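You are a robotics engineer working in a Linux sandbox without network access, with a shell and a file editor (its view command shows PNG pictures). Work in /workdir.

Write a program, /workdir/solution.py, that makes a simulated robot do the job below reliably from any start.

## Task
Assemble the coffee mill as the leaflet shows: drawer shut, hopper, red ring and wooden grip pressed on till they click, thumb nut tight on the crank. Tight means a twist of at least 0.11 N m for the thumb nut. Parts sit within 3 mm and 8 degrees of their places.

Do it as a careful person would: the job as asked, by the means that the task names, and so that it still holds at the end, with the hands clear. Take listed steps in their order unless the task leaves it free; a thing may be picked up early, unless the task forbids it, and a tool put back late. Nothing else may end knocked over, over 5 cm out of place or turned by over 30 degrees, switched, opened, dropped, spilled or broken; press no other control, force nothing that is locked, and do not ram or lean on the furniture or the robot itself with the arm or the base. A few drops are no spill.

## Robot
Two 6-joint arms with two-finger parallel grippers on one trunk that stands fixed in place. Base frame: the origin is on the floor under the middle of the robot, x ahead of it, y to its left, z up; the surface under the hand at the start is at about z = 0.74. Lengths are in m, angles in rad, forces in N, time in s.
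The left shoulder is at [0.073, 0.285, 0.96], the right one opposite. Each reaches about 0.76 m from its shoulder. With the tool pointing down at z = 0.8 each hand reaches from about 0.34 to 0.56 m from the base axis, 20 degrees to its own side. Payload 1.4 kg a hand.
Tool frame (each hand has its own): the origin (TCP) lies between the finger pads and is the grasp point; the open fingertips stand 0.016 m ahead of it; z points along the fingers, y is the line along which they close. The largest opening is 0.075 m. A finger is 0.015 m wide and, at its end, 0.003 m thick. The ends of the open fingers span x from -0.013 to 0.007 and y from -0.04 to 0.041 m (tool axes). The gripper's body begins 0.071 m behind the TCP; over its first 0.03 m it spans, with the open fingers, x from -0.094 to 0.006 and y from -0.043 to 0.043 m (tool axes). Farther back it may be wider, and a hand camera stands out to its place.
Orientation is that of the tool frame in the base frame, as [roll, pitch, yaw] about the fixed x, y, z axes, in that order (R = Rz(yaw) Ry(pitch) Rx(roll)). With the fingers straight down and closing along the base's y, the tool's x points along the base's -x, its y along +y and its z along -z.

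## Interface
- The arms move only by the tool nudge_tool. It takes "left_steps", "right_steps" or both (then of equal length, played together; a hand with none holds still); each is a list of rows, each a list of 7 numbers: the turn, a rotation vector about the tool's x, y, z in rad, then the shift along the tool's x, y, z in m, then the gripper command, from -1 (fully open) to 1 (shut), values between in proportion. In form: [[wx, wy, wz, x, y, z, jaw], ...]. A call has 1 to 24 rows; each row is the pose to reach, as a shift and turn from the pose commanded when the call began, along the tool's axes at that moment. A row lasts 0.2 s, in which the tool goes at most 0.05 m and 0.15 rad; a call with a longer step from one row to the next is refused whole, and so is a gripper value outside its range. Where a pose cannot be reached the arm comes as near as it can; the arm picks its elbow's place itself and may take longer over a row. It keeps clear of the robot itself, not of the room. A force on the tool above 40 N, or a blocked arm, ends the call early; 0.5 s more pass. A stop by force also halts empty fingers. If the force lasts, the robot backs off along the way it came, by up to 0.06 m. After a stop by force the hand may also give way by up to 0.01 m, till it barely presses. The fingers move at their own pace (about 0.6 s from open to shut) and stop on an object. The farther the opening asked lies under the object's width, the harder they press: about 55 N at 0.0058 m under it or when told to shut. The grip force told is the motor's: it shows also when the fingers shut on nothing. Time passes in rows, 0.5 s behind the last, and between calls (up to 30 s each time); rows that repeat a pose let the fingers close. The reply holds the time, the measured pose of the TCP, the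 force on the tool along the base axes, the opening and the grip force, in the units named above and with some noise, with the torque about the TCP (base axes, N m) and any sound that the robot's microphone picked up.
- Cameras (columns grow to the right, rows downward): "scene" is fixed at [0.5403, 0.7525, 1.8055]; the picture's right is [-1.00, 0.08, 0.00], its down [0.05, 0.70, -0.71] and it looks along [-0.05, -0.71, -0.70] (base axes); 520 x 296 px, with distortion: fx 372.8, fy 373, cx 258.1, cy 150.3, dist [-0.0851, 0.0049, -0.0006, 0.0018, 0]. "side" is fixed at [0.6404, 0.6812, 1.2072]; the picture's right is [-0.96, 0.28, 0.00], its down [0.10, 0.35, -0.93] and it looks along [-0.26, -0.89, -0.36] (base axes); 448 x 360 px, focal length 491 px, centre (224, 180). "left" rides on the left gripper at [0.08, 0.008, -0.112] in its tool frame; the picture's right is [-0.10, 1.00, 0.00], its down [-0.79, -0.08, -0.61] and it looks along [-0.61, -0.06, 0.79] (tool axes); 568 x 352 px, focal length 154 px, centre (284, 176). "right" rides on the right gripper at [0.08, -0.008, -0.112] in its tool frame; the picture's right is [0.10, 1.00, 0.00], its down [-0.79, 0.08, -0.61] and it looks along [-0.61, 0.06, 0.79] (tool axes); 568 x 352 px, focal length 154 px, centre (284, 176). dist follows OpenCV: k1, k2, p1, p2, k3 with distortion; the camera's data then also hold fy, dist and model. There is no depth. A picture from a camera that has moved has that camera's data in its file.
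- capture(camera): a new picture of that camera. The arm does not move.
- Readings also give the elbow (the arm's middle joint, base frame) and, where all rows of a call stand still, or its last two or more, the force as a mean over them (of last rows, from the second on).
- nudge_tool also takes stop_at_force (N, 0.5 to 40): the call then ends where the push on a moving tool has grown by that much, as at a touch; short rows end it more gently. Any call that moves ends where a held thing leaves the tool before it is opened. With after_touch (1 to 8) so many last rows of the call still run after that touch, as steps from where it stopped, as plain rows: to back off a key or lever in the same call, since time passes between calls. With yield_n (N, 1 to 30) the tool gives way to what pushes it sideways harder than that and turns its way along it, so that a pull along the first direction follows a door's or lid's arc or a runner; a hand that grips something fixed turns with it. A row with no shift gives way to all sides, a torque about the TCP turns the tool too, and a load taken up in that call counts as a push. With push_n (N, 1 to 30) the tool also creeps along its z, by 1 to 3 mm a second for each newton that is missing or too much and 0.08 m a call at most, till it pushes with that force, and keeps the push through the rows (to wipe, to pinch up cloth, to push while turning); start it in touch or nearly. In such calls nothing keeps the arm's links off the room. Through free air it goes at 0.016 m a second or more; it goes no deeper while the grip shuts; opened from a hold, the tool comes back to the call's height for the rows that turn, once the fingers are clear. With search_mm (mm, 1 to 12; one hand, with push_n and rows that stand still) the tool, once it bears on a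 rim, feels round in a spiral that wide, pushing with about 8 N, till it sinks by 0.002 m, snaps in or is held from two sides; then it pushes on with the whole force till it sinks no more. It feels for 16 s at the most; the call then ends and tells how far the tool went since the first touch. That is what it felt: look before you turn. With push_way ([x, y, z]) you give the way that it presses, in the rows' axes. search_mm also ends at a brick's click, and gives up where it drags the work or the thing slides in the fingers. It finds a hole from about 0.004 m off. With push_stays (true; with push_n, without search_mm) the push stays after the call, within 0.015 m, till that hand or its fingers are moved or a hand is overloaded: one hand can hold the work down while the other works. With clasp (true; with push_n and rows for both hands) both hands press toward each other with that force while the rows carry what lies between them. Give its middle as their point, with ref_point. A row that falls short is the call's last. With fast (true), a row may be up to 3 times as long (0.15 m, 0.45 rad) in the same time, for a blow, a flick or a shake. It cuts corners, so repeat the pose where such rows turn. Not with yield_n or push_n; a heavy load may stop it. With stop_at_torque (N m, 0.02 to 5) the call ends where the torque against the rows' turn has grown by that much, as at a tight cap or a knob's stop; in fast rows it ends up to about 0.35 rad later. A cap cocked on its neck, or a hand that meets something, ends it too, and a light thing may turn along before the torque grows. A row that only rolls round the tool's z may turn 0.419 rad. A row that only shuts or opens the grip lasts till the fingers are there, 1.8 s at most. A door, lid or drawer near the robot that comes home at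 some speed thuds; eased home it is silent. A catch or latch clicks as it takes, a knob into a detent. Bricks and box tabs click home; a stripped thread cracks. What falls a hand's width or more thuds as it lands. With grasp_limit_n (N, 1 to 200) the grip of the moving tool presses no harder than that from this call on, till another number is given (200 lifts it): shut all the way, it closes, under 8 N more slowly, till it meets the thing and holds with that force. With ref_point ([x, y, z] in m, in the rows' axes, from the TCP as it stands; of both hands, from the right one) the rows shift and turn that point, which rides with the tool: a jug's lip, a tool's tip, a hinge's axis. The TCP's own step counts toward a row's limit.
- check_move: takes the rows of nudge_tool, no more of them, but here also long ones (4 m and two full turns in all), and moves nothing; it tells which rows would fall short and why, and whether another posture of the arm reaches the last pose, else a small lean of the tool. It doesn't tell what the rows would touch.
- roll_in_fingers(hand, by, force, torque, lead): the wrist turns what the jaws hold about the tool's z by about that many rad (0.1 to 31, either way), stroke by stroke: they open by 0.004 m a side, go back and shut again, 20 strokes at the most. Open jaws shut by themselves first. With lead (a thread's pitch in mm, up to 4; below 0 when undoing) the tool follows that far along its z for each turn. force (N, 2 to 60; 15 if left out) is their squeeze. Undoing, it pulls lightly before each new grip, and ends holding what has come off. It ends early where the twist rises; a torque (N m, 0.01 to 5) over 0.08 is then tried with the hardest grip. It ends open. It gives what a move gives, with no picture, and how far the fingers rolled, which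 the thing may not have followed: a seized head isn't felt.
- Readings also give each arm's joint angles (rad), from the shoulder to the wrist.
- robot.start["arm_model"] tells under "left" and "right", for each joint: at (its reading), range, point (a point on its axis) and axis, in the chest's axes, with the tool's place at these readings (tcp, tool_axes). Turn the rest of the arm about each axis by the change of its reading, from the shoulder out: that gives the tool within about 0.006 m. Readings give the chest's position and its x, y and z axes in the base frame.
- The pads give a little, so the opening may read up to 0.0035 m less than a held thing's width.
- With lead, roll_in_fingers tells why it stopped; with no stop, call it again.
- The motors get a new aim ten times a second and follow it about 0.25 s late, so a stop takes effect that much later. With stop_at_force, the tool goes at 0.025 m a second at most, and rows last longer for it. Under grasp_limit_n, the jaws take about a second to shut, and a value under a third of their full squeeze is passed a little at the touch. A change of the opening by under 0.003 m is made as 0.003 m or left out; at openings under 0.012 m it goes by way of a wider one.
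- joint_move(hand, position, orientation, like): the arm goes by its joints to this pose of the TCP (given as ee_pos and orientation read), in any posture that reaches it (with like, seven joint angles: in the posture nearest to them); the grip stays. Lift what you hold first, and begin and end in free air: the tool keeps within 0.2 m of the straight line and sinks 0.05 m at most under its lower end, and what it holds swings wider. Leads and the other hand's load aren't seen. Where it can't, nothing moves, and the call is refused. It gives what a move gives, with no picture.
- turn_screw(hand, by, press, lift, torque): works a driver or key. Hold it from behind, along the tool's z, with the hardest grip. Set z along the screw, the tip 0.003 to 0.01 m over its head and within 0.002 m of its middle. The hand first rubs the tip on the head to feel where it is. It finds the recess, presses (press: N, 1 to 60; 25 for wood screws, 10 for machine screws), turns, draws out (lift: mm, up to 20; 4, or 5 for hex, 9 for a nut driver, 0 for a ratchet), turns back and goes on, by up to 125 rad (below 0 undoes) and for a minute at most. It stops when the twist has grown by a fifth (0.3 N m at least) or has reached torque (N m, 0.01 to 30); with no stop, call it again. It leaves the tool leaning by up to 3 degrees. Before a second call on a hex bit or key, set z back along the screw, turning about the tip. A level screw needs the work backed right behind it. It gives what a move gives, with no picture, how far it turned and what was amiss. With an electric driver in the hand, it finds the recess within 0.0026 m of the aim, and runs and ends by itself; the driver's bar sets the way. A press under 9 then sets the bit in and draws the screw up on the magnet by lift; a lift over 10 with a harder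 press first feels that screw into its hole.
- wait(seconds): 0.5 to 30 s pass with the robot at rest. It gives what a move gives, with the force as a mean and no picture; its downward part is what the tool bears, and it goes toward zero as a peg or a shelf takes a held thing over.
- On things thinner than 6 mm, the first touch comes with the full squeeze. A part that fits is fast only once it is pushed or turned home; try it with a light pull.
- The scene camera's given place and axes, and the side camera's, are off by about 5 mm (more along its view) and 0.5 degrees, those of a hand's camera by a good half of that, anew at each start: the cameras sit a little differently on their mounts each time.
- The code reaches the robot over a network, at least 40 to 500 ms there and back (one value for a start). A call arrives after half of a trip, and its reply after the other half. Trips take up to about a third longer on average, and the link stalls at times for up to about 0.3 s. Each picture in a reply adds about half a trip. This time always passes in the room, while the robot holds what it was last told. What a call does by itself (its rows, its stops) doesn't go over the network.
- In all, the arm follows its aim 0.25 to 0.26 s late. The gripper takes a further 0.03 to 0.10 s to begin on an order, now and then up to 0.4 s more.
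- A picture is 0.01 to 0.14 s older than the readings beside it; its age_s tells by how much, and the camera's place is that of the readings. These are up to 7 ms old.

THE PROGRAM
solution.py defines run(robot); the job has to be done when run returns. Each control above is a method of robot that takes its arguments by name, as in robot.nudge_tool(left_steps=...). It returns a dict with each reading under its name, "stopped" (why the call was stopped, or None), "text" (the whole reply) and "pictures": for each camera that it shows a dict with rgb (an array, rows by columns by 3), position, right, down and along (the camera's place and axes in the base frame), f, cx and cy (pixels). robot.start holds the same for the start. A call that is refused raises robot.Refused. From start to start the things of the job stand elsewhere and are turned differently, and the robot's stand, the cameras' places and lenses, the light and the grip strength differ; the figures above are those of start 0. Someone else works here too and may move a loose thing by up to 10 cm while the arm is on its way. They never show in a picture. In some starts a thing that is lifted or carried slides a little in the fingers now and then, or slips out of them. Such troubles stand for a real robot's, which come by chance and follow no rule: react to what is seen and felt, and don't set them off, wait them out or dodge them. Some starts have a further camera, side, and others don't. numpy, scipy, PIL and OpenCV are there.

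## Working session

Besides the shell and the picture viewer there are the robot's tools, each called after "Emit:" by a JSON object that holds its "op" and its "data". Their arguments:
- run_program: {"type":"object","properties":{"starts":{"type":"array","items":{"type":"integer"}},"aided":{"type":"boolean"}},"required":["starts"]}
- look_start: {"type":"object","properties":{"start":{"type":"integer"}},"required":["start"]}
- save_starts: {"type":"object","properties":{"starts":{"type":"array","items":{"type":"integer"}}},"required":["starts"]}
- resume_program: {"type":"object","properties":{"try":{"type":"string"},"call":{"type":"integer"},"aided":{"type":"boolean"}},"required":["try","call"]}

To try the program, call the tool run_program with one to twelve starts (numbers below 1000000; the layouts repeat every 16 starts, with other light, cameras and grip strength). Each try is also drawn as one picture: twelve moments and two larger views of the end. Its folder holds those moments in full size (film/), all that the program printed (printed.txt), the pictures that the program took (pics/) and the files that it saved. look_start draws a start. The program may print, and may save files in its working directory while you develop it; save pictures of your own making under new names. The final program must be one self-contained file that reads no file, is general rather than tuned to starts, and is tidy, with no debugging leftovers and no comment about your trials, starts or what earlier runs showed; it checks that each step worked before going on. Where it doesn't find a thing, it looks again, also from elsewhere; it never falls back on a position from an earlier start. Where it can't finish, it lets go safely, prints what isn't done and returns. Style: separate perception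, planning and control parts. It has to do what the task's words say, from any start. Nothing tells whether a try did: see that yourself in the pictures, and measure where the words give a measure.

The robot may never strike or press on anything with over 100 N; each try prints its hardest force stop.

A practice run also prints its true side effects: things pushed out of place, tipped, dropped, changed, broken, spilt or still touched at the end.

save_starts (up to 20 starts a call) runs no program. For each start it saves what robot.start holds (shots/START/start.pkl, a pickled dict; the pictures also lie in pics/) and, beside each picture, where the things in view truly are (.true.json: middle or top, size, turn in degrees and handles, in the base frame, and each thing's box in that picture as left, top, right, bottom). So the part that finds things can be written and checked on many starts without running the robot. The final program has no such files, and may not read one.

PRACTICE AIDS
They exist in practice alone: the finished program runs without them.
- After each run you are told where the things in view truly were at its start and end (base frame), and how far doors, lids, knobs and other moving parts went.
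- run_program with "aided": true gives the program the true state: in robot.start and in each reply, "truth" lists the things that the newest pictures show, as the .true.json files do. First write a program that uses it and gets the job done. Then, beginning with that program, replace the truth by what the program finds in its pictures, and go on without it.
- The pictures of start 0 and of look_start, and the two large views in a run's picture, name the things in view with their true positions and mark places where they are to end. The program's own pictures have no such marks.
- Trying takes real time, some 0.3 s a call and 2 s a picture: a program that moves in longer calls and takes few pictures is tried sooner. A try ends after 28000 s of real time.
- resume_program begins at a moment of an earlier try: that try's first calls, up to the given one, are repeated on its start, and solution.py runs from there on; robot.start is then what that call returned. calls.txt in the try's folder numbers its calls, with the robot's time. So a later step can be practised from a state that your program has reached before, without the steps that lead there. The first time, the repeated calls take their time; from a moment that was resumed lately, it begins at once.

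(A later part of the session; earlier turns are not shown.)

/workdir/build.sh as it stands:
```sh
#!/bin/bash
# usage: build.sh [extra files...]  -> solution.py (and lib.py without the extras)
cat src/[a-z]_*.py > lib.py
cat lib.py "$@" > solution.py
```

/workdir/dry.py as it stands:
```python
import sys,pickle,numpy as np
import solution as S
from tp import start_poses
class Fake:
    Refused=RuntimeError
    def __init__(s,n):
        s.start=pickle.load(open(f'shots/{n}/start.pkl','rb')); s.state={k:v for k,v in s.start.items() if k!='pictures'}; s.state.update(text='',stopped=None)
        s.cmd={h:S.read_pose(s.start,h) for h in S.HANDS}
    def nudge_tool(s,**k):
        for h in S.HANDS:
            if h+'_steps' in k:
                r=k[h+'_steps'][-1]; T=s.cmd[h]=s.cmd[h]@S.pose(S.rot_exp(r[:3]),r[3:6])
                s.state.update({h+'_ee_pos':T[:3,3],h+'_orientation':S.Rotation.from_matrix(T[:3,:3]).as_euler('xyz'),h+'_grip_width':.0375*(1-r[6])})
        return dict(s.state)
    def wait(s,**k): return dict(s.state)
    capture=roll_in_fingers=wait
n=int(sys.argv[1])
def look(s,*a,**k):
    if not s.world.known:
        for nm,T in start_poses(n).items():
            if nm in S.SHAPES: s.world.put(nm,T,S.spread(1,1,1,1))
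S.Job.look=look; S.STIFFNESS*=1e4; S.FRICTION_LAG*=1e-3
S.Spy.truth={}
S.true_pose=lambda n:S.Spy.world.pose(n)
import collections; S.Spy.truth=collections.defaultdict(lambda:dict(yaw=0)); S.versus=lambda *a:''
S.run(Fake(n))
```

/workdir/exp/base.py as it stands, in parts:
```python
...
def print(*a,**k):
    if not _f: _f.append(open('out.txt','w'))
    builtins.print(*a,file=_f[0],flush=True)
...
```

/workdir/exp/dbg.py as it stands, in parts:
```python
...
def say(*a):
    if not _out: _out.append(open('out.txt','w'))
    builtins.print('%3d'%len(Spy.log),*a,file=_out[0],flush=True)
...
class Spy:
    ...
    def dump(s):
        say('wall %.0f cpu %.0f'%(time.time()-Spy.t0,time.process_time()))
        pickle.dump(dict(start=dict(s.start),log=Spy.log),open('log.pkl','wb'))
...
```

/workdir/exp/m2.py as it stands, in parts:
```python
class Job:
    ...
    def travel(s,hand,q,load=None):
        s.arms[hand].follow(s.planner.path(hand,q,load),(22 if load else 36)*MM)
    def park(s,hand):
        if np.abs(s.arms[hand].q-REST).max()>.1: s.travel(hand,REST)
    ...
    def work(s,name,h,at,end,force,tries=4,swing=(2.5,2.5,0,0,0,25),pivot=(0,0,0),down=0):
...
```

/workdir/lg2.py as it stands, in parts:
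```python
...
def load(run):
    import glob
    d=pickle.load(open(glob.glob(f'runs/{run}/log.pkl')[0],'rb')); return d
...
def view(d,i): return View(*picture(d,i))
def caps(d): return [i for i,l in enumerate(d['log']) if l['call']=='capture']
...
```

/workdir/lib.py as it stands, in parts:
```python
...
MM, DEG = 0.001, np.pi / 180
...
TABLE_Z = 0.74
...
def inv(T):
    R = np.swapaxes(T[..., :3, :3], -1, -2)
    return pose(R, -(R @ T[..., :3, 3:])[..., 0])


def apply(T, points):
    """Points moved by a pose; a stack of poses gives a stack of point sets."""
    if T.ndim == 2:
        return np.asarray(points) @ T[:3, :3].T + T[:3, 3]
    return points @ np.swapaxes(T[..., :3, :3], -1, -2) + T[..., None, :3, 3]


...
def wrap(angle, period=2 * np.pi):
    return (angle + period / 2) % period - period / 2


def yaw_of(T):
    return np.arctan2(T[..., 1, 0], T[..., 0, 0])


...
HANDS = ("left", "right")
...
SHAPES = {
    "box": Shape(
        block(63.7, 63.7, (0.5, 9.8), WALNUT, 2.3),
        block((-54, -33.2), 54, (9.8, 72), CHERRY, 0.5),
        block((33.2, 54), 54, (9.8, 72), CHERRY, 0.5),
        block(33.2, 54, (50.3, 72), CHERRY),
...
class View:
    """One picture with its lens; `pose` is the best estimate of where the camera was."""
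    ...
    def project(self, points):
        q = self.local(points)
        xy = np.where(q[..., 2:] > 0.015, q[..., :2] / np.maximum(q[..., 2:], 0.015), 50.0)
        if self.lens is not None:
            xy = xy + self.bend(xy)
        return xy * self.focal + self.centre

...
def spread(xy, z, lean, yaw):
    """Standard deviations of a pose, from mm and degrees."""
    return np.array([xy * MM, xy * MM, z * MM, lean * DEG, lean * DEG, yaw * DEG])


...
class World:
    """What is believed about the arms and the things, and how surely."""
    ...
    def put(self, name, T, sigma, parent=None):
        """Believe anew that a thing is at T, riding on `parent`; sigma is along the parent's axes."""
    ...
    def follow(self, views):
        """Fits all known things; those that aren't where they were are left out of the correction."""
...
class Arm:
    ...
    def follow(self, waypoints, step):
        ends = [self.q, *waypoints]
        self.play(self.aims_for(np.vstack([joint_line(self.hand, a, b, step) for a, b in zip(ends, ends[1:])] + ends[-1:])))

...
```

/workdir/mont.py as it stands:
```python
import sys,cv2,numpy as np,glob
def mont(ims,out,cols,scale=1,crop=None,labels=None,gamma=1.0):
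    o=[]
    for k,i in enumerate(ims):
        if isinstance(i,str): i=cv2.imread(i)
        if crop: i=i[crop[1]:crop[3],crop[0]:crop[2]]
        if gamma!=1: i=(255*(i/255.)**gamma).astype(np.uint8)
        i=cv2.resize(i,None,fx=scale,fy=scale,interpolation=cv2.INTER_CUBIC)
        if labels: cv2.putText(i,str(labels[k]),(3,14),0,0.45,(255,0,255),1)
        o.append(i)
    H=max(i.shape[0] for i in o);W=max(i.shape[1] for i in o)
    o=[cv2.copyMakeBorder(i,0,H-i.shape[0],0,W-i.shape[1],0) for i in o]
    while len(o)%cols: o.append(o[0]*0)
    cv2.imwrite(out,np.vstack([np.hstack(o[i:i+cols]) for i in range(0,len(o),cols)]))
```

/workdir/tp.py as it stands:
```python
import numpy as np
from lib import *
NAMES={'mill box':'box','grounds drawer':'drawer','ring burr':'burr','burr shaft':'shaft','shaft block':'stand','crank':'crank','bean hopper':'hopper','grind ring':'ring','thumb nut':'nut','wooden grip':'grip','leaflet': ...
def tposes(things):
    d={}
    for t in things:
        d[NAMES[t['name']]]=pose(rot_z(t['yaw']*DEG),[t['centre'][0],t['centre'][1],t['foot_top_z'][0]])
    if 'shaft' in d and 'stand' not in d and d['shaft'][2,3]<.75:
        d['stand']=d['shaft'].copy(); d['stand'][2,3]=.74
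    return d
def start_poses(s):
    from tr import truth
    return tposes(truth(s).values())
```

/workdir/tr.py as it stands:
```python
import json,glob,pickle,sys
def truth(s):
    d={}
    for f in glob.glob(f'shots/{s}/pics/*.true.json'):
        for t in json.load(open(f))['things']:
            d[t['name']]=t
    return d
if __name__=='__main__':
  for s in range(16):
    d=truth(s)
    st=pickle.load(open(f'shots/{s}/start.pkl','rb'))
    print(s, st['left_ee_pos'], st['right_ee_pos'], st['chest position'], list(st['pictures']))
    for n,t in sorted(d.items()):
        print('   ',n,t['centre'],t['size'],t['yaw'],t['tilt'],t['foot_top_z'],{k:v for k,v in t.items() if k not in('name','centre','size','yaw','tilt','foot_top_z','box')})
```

View /workdir/v/a.png

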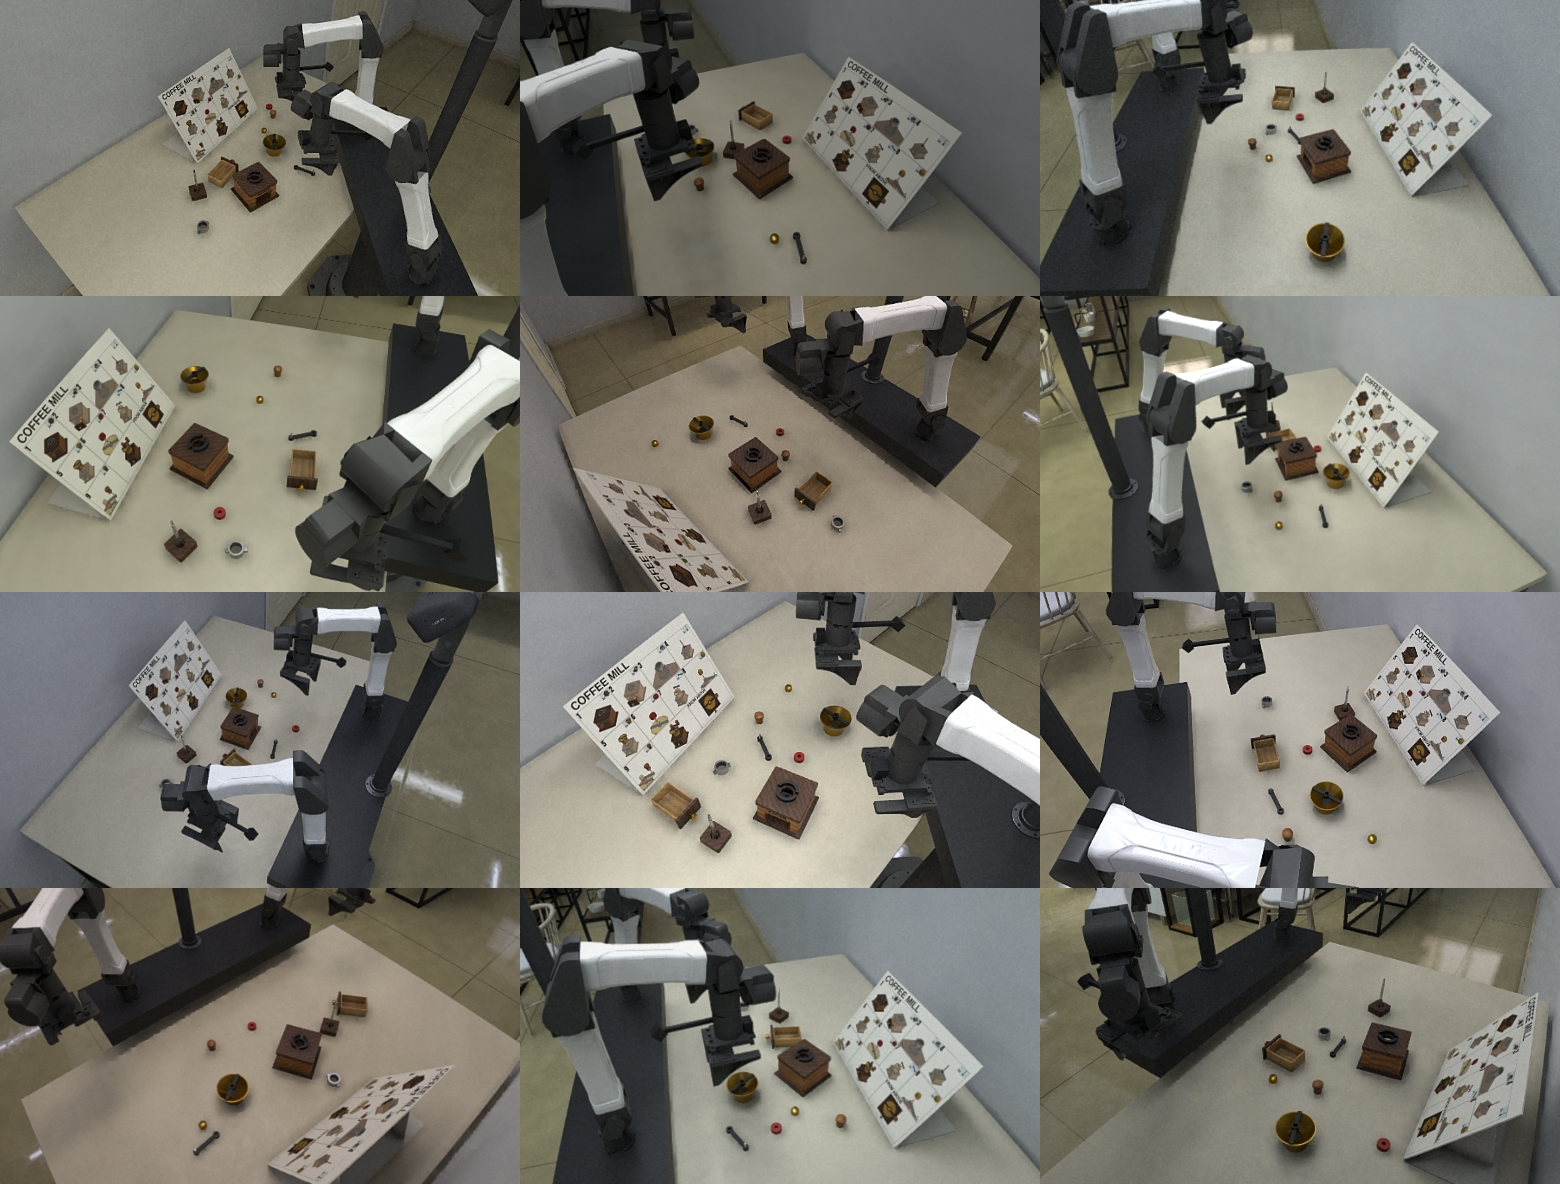

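```bash
cd /workdir && cat > t5.py <<'E'
from lg2 import *
import json
ims=[]
for run in ('008_start8','010_start2'):
    d=load(run)
    for i in caps(d)[:10]:
        v=view(d,i)
        if v.camera!='scene' and i>3: im=v.image[...,::-1].clip(0,255).astype(np.uint8).copy(); cv2.putText(im,f'{run} {i} {v.camera}',(3,15),0,.5,(0,255,255)); ims.append(im)
cv2.imwrite('v/a.png',np.vstack([np.hstack(ims[k:k+3]) for k in range(0,9,3)]))
from tr import truth
for s in range(16):
    t=truth(s); P=start_poses(s); L=P['leaflet']
    loc={n:apply(inv(L),T[:3,3])[:2] for n,T in P.items() if n!='leaflet'}
    near=sorted([(round(p[1]*1e3),round(p[0]*1e3),n) for n,p in loc.items() if abs(p[0])<.3],reverse=True)[:2]
    print(s,L[:2,3],round(np.degrees(yaw_of(L))),t['leaflet']['size'],near,len(t))
E
python3 t5.py
```

```text
0 [ 0.65 -0.49] -128 [0.42, 0.193, 0.265] [(-134, 247, 'ring'), (-185, 200, 'grip')] 10Traceback (most recent call last):
  File "/workdir/t5.py", line 12, in <module>
    t=truth(s); P=start_poses(s); L=P['leaflet']
                                    ~^^^^^^^^^^^
KeyError: 'leaflet'
```

View /workdir/v/a.png

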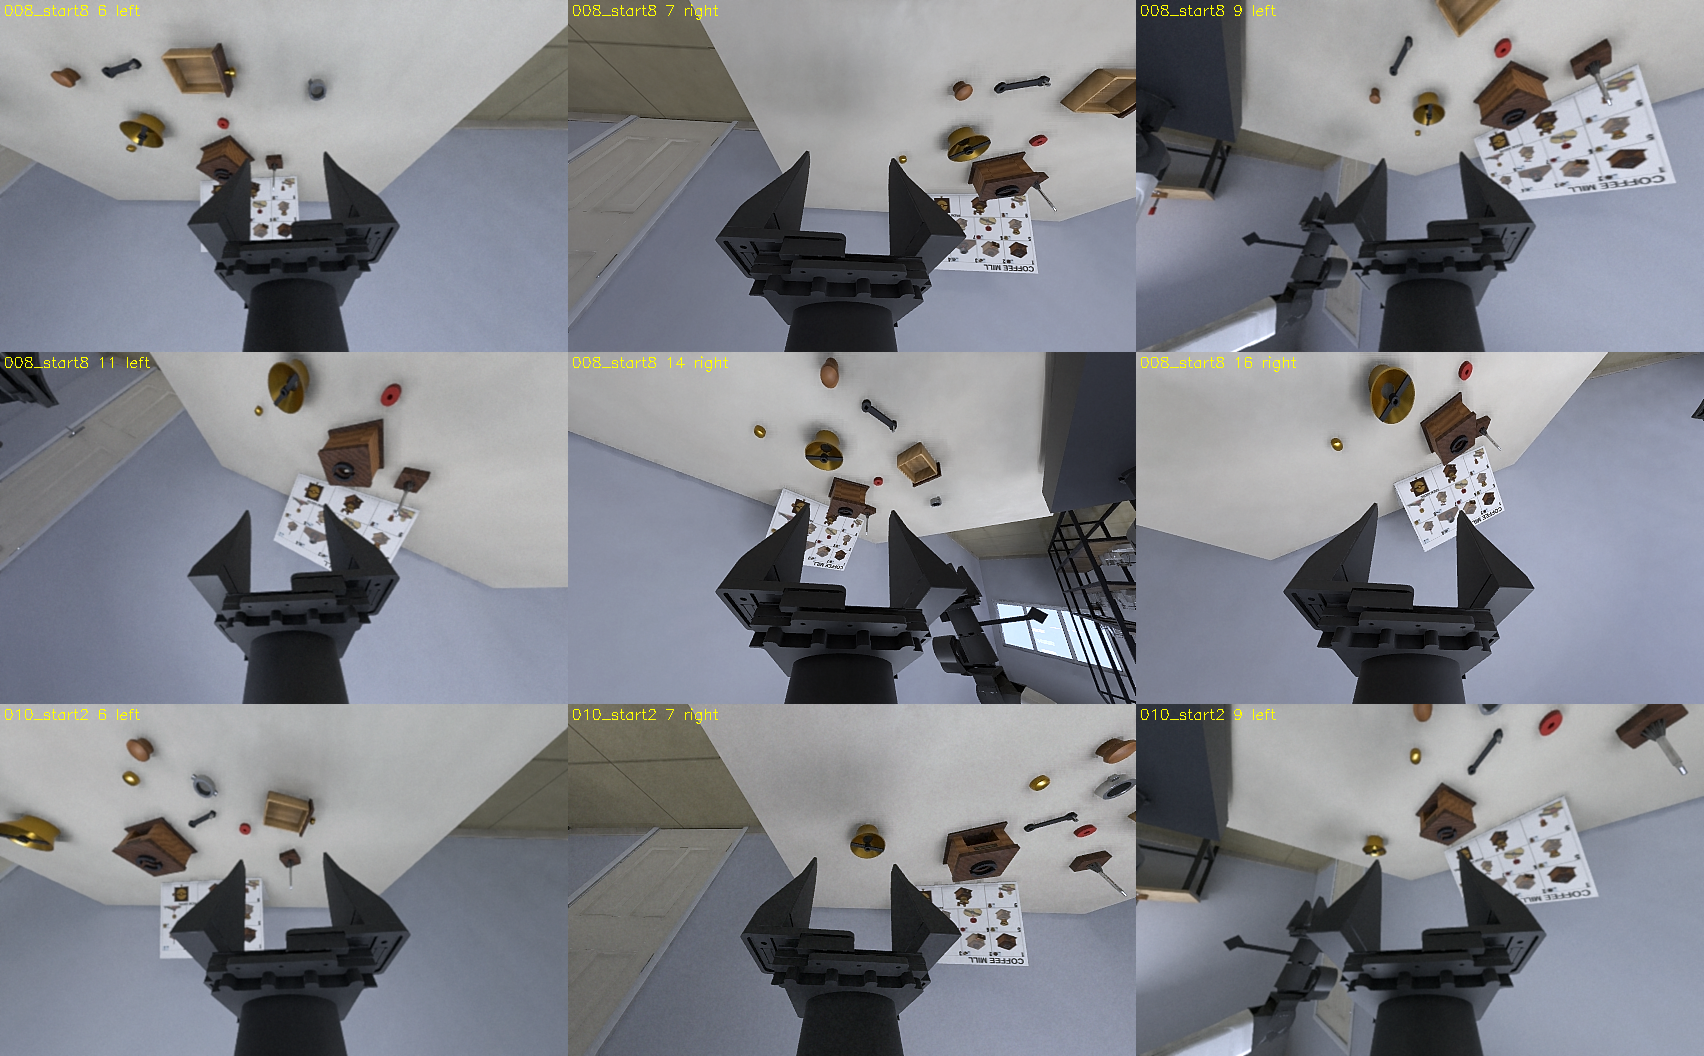

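```bash
cd /workdir && cat > t5.py <<'E'
from lg2 import *
from tr import truth
ims=[];tops=[]
for s in range(16):
    P=start_poses(s); st=pickle.load(open(f'shots/{s}/start.pkl','rb'))
    w=World(st)
    for n,T in P.items():
        if n in SHAPES: w.put(n,T,spread(.5,.1,.02,.5))
    v=View('scene',st['pictures']['scene']); w.follow([v]); v.pose=w.cameras['scene'].pose
    x,y=np.meshgrid(np.arange(0,1.1,.005),np.arange(.8,-.8,-.005)); px=v.project(np.stack([x,y,0*x+TABLE_Z],-1)).astype(np.float32)
    im=cv2.remap(v.image,px,None,cv2.INTER_LINEAR)[...,::-1].clip(0,255).astype(np.uint8).copy(); cv2.circle(im,(60,160),18,(0,0,255)); cv2.putText(im,str(s),(3,15),0,.5,(0,255,255)); tops.append(im)
    if 'leaflet' not in P: continue
    L=P['leaflet']
    loc={n:apply(inv(L),T[:3,3])[:2] for n,T in P.items() if n!='leaflet'}
    near=sorted([(round(p[1]*1e3),round(p[0]*1e3),n) for n,p in loc.items() if abs(p[0])<.3],reverse=True)[:2]
    print(s,L[:2,3],round(np.degrees(yaw_of(L))),round(np.degrees(wrap(yaw_of(L)+np.pi/2-np.arctan2(L[1,3],L[0,3])))),near)
    a,b=np.meshgrid(np.arange(-.25,.25,.001),np.arange(.33,-.03,-.001))
    pts=np.stack([a,-.0965+b*np.cos(62*DEG),.003+b*np.sin(62*DEG)],-1)
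    ims.append(cv2.remap(v.image,v.project(apply(L,pts)).astype(np.float32),None,cv2.INTER_CUBIC)[...,::-1].clip(0,255).astype(np.uint8))
ims=(ims+[0*ims[0]]*6)[:6]
cv2.imwrite('v/a.png',np.vstack([np.hstack(ims[k:k+3]) for k in (0,3)]))
cv2.imwrite('v/b.png',np.vstack([np.hstack(tops[k:k+8]) for k in (0,8)]))
E
python3 t5.py
```

```text
0 [ 0.65 -0.49] -128 -1 [(-134, 247, 'ring'), (-185, 200, 'grip')]
```

View /workdir/v/b.png

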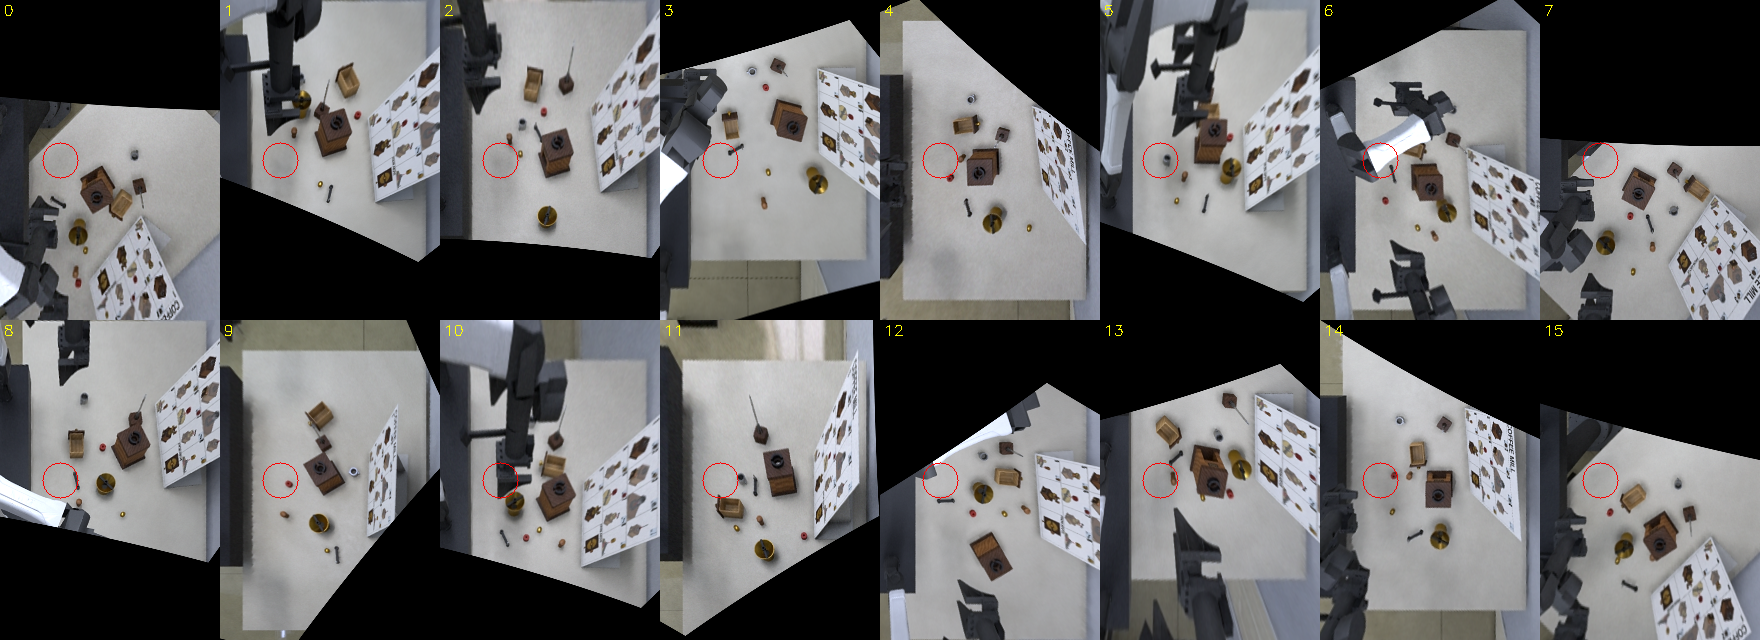

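```bash
cd /workdir && python3 - <<'E'
import cv2,glob,numpy as np
a=cv2.imread('v/a.png')[:360,:500]
b=cv2.imread(glob.glob('shots/1/pics/*scene.png')[0])[50:240,275:450]; b=cv2.resize(b,None,fx=4,fy=4,interpolation=cv2.INTER_CUBIC)
o=np.zeros((760,1200,3),np.uint8); o[:360,:500]=a; o[:,500:]=b; cv2.imwrite('v/c.png',o)
E
```

```text
(no output)
```

View /workdir/v/c.png

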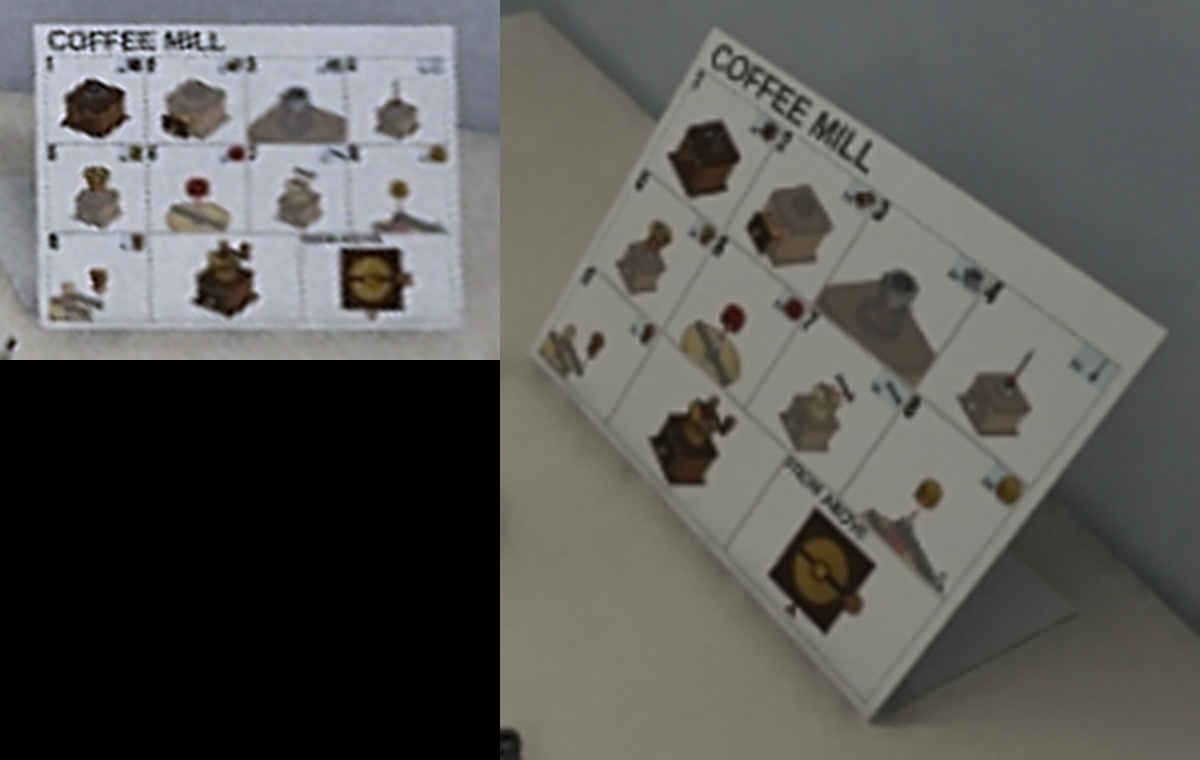

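```bash
cd /workdir
cat > exp/s1.py <<'E'

def run(robot):
    spy=Spy(robot)
    try:
        s=Job(spy); cap=lambda *cs:[spy.capture(camera=c) for c in cs]
        for h in HANDS: s.park(h)
        cap('scene','left','right')
        for h in HANDS:
            for k,q in enumerate([(-.35,.1,1.5,1.0,1.8,-.4),(.2,.25,1.35,.9,1.2,.5),(.6,-.1,1.8,.85,1.57,0),(.85,.15,1.55,1.3,1.57,-.3)]):
                s.travel(h,np.array(q)); cap(h,*['scene']*(k%3==0))
            s.park(h)
    except BaseException: say(traceback.format_exc())
    spy.dump()
E
./build.sh exp/dbg.py exp/m2.py exp/s1.py; timeout 100 python3 dry.py 0; cat out.txt
```

```text
 27 wall 0 cpu 1
```

Emit:
{"op": "run_program", "data": {"starts": [16,17,18,19,20,21,22,23,24,25,26,27], "aided": true}}

```text
start 16: the program ran to its end; ended at 33 s after 27 calls; force stops 0; side effects: none; picture: runs/019_start16/film.png
truly, at the start (base frame, m): mill box middle [0.487, -0.109, 0.788], turned -149.0 degrees; grounds drawer middle [0.597, -0.206, 0.762], turned -35.0 degrees; ring burr middle [0.668, 0.031, 0.75], turned -127.0 degrees; burr shaft middle [0.693, -0.119, 0.807], turned -164.0 degrees; crank middle [0.291, -0.205, 0.752], turned 149.0 degrees; bean hopper middle [0.396, -0.322, 0.77], turned -96.0 degrees; grind ring middle [0.39, -0.604, 0.747], turned -175.0 degrees; thumb nut middle [0.427, -0.441, 0.749], turned 17.0 degrees; wooden grip middle [0.38, -0.536, 0.758], turned -66.0 degrees
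truly, at the end (base frame, m): mill box middle [0.487, -0.109, 0.788], turned -149.0 degrees; grounds drawer middle [0.597, -0.206, 0.762], turned -35.0 degrees; ring burr middle [0.668, 0.031, 0.75], turned -127.0 degrees; burr shaft middle [0.693, -0.119, 0.807], turned -164.0 degrees; crank middle [0.291, -0.205, 0.752], turned 149.0 degrees; bean hopper middle [0.396, -0.322, 0.77], turned -96.0 degrees; grind ring middle [0.39, -0.604, 0.747], turned -175.0 degrees; thumb nut middle [0.427, -0.441, 0.749], turned 17.0 degrees; wooden grip middle [0.38, -0.536, 0.758], turned -66.0 degrees; leaflet middle [0.648, -0.492, 0.873], turned -128.0 degrees

start 17: the program ran to its end; ended at 37 s after 27 calls; force stops 0; side effects: none; picture: runs/019_start17/film.png
truly, at the start (base frame, m): mill box middle [0.549, 0.094, 0.788], turned 108.0 degrees; grounds drawer middle [0.624, 0.373, 0.762], turned -154.0 degrees; ring burr middle [0.397, 0.391, 0.75], turned -4.0 degrees; burr shaft middle [0.503, 0.229, 0.807], turned -124.0 degrees; crank middle [0.545, -0.169, 0.752], turned -102.0 degrees; bean hopper middle [0.399, 0.238, 0.77], turned -175.0 degrees; grind ring middle [0.682, 0.218, 0.747], turned -58.0 degrees; thumb nut middle [0.497, -0.124, 0.749], turned 78.0 degrees; wooden grip middle [0.367, 0.121, 0.758], turned 4.0 degrees; shaft block middle [0.503, 0.229, 0.751], turned -124.0 degrees
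truly, at the end (base frame, m): mill box middle [0.549, 0.094, 0.788], turned 108.0 degrees; grounds drawer middle [0.624, 0.373, 0.762], turned -154.0 degrees; ring burr middle [0.397, 0.391, 0.75], turned -4.0 degrees; burr shaft middle [0.503, 0.229, 0.807], turned -124.0 degrees; crank middle [0.545, -0.169, 0.752], turned -102.0 degrees; bean hopper middle [0.399, 0.238, 0.77], turned -175.0 degrees; grind ring middle [0.682, 0.218, 0.747], turned -58.0 degrees; thumb nut middle [0.497, -0.124, 0.749], turned 78.0 degrees; wooden grip middle [0.367, 0.121, 0.758], turned 4.0 degrees; shaft block middle [0.503, 0.229, 0.751], turned -124.0 degrees

start 18: the program ran to its end; ended at 32 s after 27 calls; force stops 0; side effects: none; picture: runs/019_start18/film.png
truly, at the start (base frame, m): mill box middle [0.567, -0.013, 0.788], turned -73.0 degrees; grounds drawer middle [0.462, 0.35, 0.762], turned 167.0 degrees; ring burr middle [0.41, 0.167, 0.75], turned -133.0 degrees; burr shaft middle [0.625, 0.359, 0.807], turned -61.0 degrees; crank middle [0.491, 0.127, 0.752], turned 116.0 degrees; bean hopper middle [0.526, -0.308, 0.77], turned 74.0 degrees; grind ring middle [0.516, 0.232, 0.747], turned -57.0 degrees; thumb nut middle [0.4, 0.024, 0.749], turned 174.0 degrees; wooden grip middle [0.348, 0.086, 0.758], turned -23.0 degrees; shaft block middle [0.625, 0.359, 0.751], turned -61.0 degrees
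truly, at the end (base frame, m): mill box middle [0.567, -0.013, 0.788], turned -73.0 degrees; grounds drawer middle [0.462, 0.35, 0.762], turned 167.0 degrees; ring burr middle [0.41, 0.167, 0.75], turned -133.0 degrees; burr shaft middle [0.625, 0.359, 0.807], turned -61.0 degrees; crank middle [0.491, 0.127, 0.752], turned 116.0 degrees; bean hopper middle [0.526, -0.308, 0.77], turned 74.0 degrees; grind ring middle [0.516, 0.232, 0.747], turned -57.0 degrees; thumb nut middle [0.4, 0.024, 0.749], turned 174.0 degrees; wooden grip middle [0.348, 0.086, 0.758], turned -23.0 degrees; shaft block middle [0.625, 0.359, 0.751], turned -61.0 degrees

start 19: the program ran to its end; ended at 42 s after 27 calls; force stops 0; side effects: none; picture: runs/019_start19/film.png
truly, at the start (base frame, m): mill box middle [0.625, 0.231, 0.788], turned 75.0 degrees; grounds drawer middle [0.351, 0.198, 0.762], turned -172.0 degrees; ring burr middle [0.456, 0.451, 0.75], turned 19.0 degrees; burr shaft middle [0.583, 0.477, 0.807], turned -115.0 degrees; crank middle [0.377, 0.06, 0.752], turned 30.0 degrees; bean hopper middle [0.759, -0.063, 0.77], turned 65.0 degrees; grind ring middle [0.525, 0.369, 0.747], turned -7.0 degrees; thumb nut middle [0.537, -0.051, 0.749], turned -166.0 degrees; wooden grip middle [0.513, -0.191, 0.758], turned -34.0 degrees
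truly, at the end (base frame, m): mill box middle [0.625, 0.231, 0.788], turned 75.0 degrees; grounds drawer middle [0.351, 0.198, 0.762], turned -172.0 degrees; ring burr middle [0.456, 0.451, 0.75], turned 19.0 degrees; burr shaft middle [0.583, 0.477, 0.807], turned -115.0 degrees; crank middle [0.377, 0.06, 0.752], turned 30.0 degrees; bean hopper middle [0.759, -0.063, 0.77], turned 65.0 degrees; grind ring middle [0.525, 0.369, 0.747], turned -7.0 degrees; thumb nut middle [0.537, -0.051, 0.749], turned -166.0 degrees; wooden grip middle [0.513, -0.191, 0.758], turned -34.0 degrees; shaft block middle [0.583, 0.477, 0.751], turned -115.0 degrees

start 20: the program ran to its end; ended at 38 s after 27 calls; force stops 0; side effects: none; picture: runs/019_start20/film.png
truly, at the start (base frame, m): mill box middle [0.53, -0.003, 0.788], turned -88.0 degrees; grounds drawer middle [0.447, 0.186, 0.762], turned 98.0 degrees; ring burr middle [0.46, 0.307, 0.75], turned -115.0 degrees; burr shaft middle [0.614, 0.134, 0.807], turned -106.0 degrees; crank middle [0.44, -0.232, 0.752], turned 106.0 degrees; bean hopper middle [0.577, -0.263, 0.77], turned 98.0 degrees; grind ring middle [0.354, -0.082, 0.747], turned 65.0 degrees; thumb nut middle [0.745, -0.33, 0.749], turned -114.0 degrees; wooden grip middle [0.417, 0.023, 0.758], turned 68.0 degrees; shaft block middle [0.614, 0.134, 0.751], turned -106.0 degrees
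truly, at the end (base frame, m): mill box middle [0.53, -0.003, 0.788], turned -88.0 degrees; grounds drawer middle [0.447, 0.186, 0.762], turned 98.0 degrees; ring burr middle [0.46, 0.307, 0.75], turned -115.0 degrees; burr shaft middle [0.614, 0.134, 0.807], turned -106.0 degrees; crank middle [0.44, -0.232, 0.752], turned 106.0 degrees; bean hopper middle [0.577, -0.263, 0.77], turned 98.0 degrees; grind ring middle [0.354, -0.082, 0.747], turned 65.0 degrees; thumb nut middle [0.745, -0.33, 0.749], turned -114.0 degrees; wooden grip middle [0.417, 0.023, 0.758], turned 68.0 degrees; shaft block middle [0.614, 0.134, 0.751], turned -106.0 degrees

start 21: the program ran to its end; ended at 31 s after 27 calls; force stops 0; side effects: none; picture: runs/019_start21/film.png
truly, at the start (base frame, m): mill box middle [0.532, 0.043, 0.788], turned -91.0 degrees; grounds drawer middle [0.517, 0.198, 0.762], turned -86.0 degrees; ring burr middle [0.33, -0.008, 0.75], turned 116.0 degrees; burr shaft middle [0.527, 0.306, 0.807], turned -102.0 degrees; crank middle [0.523, -0.221, 0.752], turned 78.0 degrees; bean hopper middle [0.628, -0.089, 0.77], turned 97.0 degrees; grind ring middle [0.642, 0.105, 0.747], turned 147.0 degrees; thumb nut middle [0.38, -0.208, 0.749], turned -2.0 degrees; wooden grip middle [0.415, -0.097, 0.758], turned 103.0 degrees; shaft block middle [0.527, 0.306, 0.751], turned -102.0 degrees
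truly, at the end (base frame, m): mill box middle [0.532, 0.043, 0.788], turned -91.0 degrees; grounds drawer middle [0.517, 0.198, 0.762], turned -86.0 degrees; ring burr middle [0.33, -0.008, 0.75], turned 116.0 degrees; burr shaft middle [0.527, 0.306, 0.807], turned -102.0 degrees; crank middle [0.523, -0.221, 0.752], turned 78.0 degrees; bean hopper middle [0.628, -0.089, 0.77], turned 97.0 degrees; grind ring middle [0.642, 0.105, 0.747], turned 147.0 degrees; thumb nut middle [0.38, -0.208, 0.749], turned -2.0 degrees; wooden grip middle [0.415, -0.097, 0.758], turned 103.0 degrees; shaft block middle [0.527, 0.306, 0.751], turned -102.0 degrees

start 22: the program ran to its end; ended at 41 s after 27 calls; force stops 0; side effects: none; picture: runs/019_start22/film.png
truly, at the start (base frame, m): mill box middle [0.517, -0.078, 0.788], turned -88.0 degrees; grounds drawer middle [0.46, 0.073, 0.762], turned 75.0 degrees; ring burr middle [0.652, 0.258, 0.75], turned -145.0 degrees; burr shaft middle [0.657, 0.11, 0.807], turned -107.0 degrees; crank middle [0.361, -0.063, 0.752], turned -76.0 degrees; bean hopper middle [0.609, -0.22, 0.77], turned 109.0 degrees; grind ring middle [0.323, -0.196, 0.747], turned 166.0 degrees; thumb nut middle [0.483, -0.33, 0.749], turned -76.0 degrees; wooden grip middle [0.563, -0.362, 0.758], turned -155.0 degrees
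truly, at the end (base frame, m): mill box middle [0.517, -0.078, 0.788], turned -88.0 degrees; grounds drawer middle [0.46, 0.073, 0.762], turned 75.0 degrees; ring burr middle [0.652, 0.258, 0.75], turned -145.0 degrees; burr shaft middle [0.657, 0.11, 0.807], turned -107.0 degrees; crank middle [0.361, -0.063, 0.752], turned -76.0 degrees; bean hopper middle [0.609, -0.22, 0.77], turned 109.0 degrees; grind ring middle [0.323, -0.196, 0.747], turned 166.0 degrees; thumb nut middle [0.483, -0.33, 0.749], turned -76.0 degrees; wooden grip middle [0.563, -0.362, 0.758], turned -155.0 degrees

start 23: the program ran to its end; ended at 31 s after 27 calls; force stops 0; side effects: none; picture: runs/019_start23/film.png
truly, at the start (base frame, m): mill box middle [0.494, -0.117, 0.788], turned 152.0 degrees; grounds drawer middle [0.769, -0.125, 0.762], turned -127.0 degrees; ring burr middle [0.665, -0.245, 0.75], turned 32.0 degrees; burr shaft middle [0.669, -0.043, 0.807], turned -124.0 degrees; crank middle [0.547, -0.311, 0.752], turned -71.0 degrees; bean hopper middle [0.338, -0.38, 0.77], turned 135.0 degrees; grind ring middle [0.45, -0.273, 0.747], turned 33.0 degrees; thumb nut middle [0.464, -0.548, 0.749], turned -58.0 degrees; wooden grip middle [0.56, -0.415, 0.758], turned -158.0 degrees
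truly, at the end (base frame, m): mill box middle [0.494, -0.117, 0.788], turned 152.0 degrees; grounds drawer middle [0.769, -0.125, 0.762], turned -127.0 degrees; ring burr middle [0.665, -0.245, 0.75], turned 32.0 degrees; burr shaft middle [0.669, -0.043, 0.807], turned -124.0 degrees; crank middle [0.547, -0.311, 0.752], turned -71.0 degrees; bean hopper middle [0.338, -0.38, 0.77], turned 135.0 degrees; grind ring middle [0.45, -0.273, 0.747], turned 33.0 degrees; thumb nut middle [0.464, -0.548, 0.749], turned -58.0 degrees; wooden grip middle [0.56, -0.415, 0.758], turned -158.0 degrees

start 24: the program ran to its end; ended at 35 s after 27 calls; force stops 0; side effects: none; picture: runs/019_start24/film.png
truly, at the start (base frame, m): mill box middle [0.637, 0.136, 0.788], turned 117.0 degrees; grounds drawer middle [0.378, 0.17, 0.762], turned -179.0 degrees; ring burr middle [0.417, 0.397, 0.75], turned -132.0 degrees; burr shaft middle [0.67, 0.292, 0.807], turned -82.0 degrees; crank middle [0.379, -0.004, 0.752], turned 103.0 degrees; bean hopper middle [0.515, -0.042, 0.77], turned -45.0 degrees; grind ring middle [0.509, 0.159, 0.747], turned 137.0 degrees; thumb nut middle [0.609, -0.173, 0.749], turned -37.0 degrees; wooden grip middle [0.391, -0.12, 0.758], turned 161.0 degrees
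truly, at the end (base frame, m): mill box middle [0.637, 0.136, 0.788], turned 117.0 degrees; grounds drawer middle [0.378, 0.17, 0.762], turned -179.0 degrees; ring burr middle [0.417, 0.397, 0.75], turned -132.0 degrees; burr shaft middle [0.67, 0.292, 0.807], turned -82.0 degrees; crank middle [0.379, -0.004, 0.752], turned 103.0 degrees; bean hopper middle [0.515, -0.042, 0.77], turned -45.0 degrees; grind ring middle [0.509, 0.159, 0.747], turned 137.0 degrees; thumb nut middle [0.609, -0.173, 0.749], turned -37.0 degrees; wooden grip middle [0.391, -0.12, 0.758], turned 161.0 degrees; shaft block middle [0.67, 0.292, 0.751], turned -82.0 degrees

start 25: the program ran to its end; ended at 33 s after 27 calls; force stops 0; side effects: none; picture: runs/019_start25/film.png
truly, at the start (base frame, m): mill box middle [0.539, 0.009, 0.788], turned 121.0 degrees; grounds drawer middle [0.502, 0.298, 0.762], turned -49.0 degrees; ring burr middle [0.671, 0.034, 0.75], turned 177.0 degrees; burr shaft middle [0.522, 0.175, 0.807], turned -59.0 degrees; crank middle [0.585, -0.373, 0.752], turned -86.0 degrees; bean hopper middle [0.515, -0.228, 0.77], turned -59.0 degrees; grind ring middle [0.348, -0.022, 0.747], turned -157.0 degrees; thumb nut middle [0.537, -0.352, 0.749], turned 48.0 degrees; wooden grip middle [0.334, -0.178, 0.758], turned -51.0 degrees; shaft block middle [0.522, 0.175, 0.751], turned -59.0 degrees
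truly, at the end (base frame, m): mill box middle [0.539, 0.009, 0.788], turned 121.0 degrees; grounds drawer middle [0.502, 0.298, 0.762], turned -49.0 degrees; ring burr middle [0.671, 0.034, 0.75], turned 177.0 degrees; burr shaft middle [0.522, 0.175, 0.807], turned -59.0 degrees; crank middle [0.585, -0.373, 0.752], turned -86.0 degrees; bean hopper middle [0.515, -0.228, 0.77], turned -59.0 degrees; grind ring middle [0.348, -0.022, 0.747], turned -157.0 degrees; thumb nut middle [0.537, -0.352, 0.749], turned 48.0 degrees; wooden grip middle [0.334, -0.178, 0.758], turned -51.0 degrees; shaft block middle [0.522, 0.175, 0.751], turned -59.0 degrees

start 26: the program ran to its end; ended at 30 s after 27 calls; force stops 0; side effects: none; picture: runs/019_start26/film.png
truly, at the start (base frame, m): mill box middle [0.56, -0.125, 0.788], turned -154.0 degrees; grounds drawer middle [0.548, 0.047, 0.762], turned -102.0 degrees; ring burr middle [0.454, 0.274, 0.75], turned 26.0 degrees; burr shaft middle [0.571, 0.18, 0.807], turned -56.0 degrees; crank middle [0.321, -0.292, 0.752], turned -64.0 degrees; bean hopper middle [0.367, -0.149, 0.77], turned -149.0 degrees; grind ring middle [0.427, -0.292, 0.747], turned -83.0 degrees; thumb nut middle [0.493, -0.253, 0.749], turned 135.0 degrees; wooden grip middle [0.598, -0.326, 0.758], turned 41.0 degrees; shaft block middle [0.571, 0.18, 0.751], turned -56.0 degrees
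truly, at the end (base frame, m): mill box middle [0.56, -0.125, 0.788], turned -154.0 degrees; grounds drawer middle [0.548, 0.047, 0.762], turned -102.0 degrees; ring burr middle [0.454, 0.274, 0.75], turned 26.0 degrees; burr shaft middle [0.571, 0.18, 0.807], turned -56.0 degrees; crank middle [0.321, -0.292, 0.752], turned -64.0 degrees; bean hopper middle [0.367, -0.149, 0.77], turned -149.0 degrees; grind ring middle [0.427, -0.292, 0.747], turned -83.0 degrees; thumb nut middle [0.493, -0.253, 0.749], turned 135.0 degrees; wooden grip middle [0.598, -0.326, 0.758], turned 41.0 degrees; shaft block middle [0.571, 0.18, 0.751], turned -56.0 degrees

start 27: the program ran to its end; ended at 32 s after 27 calls; force stops 0; side effects: none; picture: runs/019_start27/film.png
truly, at the start (base frame, m): mill box middle [0.611, -0.013, 0.788], turned -170.0 degrees; grounds drawer middle [0.356, -0.156, 0.762], turned -95.0 degrees; ring burr middle [0.412, -0.005, 0.75], turned -34.0 degrees; burr shaft middle [0.508, 0.209, 0.807], turned -106.0 degrees; crank middle [0.477, -0.037, 0.752], turned 90.0 degrees; bean hopper middle [0.538, -0.374, 0.77], turned 108.0 degrees; grind ring middle [0.719, -0.283, 0.747], turned 69.0 degrees; thumb nut middle [0.386, -0.245, 0.749], turned 68.0 degrees; wooden grip middle [0.507, -0.215, 0.758], turned -133.0 degrees; shaft block middle [0.508, 0.209, 0.751], turned -106.0 degrees
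truly, at the end (base frame, m): mill box middle [0.611, -0.013, 0.788], turned -170.0 degrees; grounds drawer middle [0.356, -0.156, 0.762], turned -95.0 degrees; ring burr middle [0.412, -0.005, 0.75], turned -34.0 degrees; burr shaft middle [0.508, 0.209, 0.807], turned -106.0 degrees; crank middle [0.477, -0.037, 0.752], turned 90.0 degrees; bean hopper middle [0.538, -0.374, 0.77], turned 108.0 degrees; grind ring middle [0.719, -0.283, 0.747], turned 69.0 degrees; thumb nut middle [0.386, -0.245, 0.749], turned 68.0 degrees; wooden grip middle [0.507, -0.215, 0.758], turned -133.0 degrees; shaft block middle [0.508, 0.209, 0.751], turned -106.0 degrees
```

```bash
cd /workdir; tail -qn1 runs/019*/out.txt
```

```text
 27 wall 25 cpu 1
 27 wall 29 cpu 1
 27 wall 24 cpu 1
 27 wall 29 cpu 1
 27 wall 27 cpu 1
 27 wall 23 cpu 1
 27 wall 29 cpu 1
 27 wall 23 cpu 1
 27 wall 26 cpu 1
 27 wall 24 cpu 1
 27 wall 25 cpu 1
 27 wall 25 cpu 1
```

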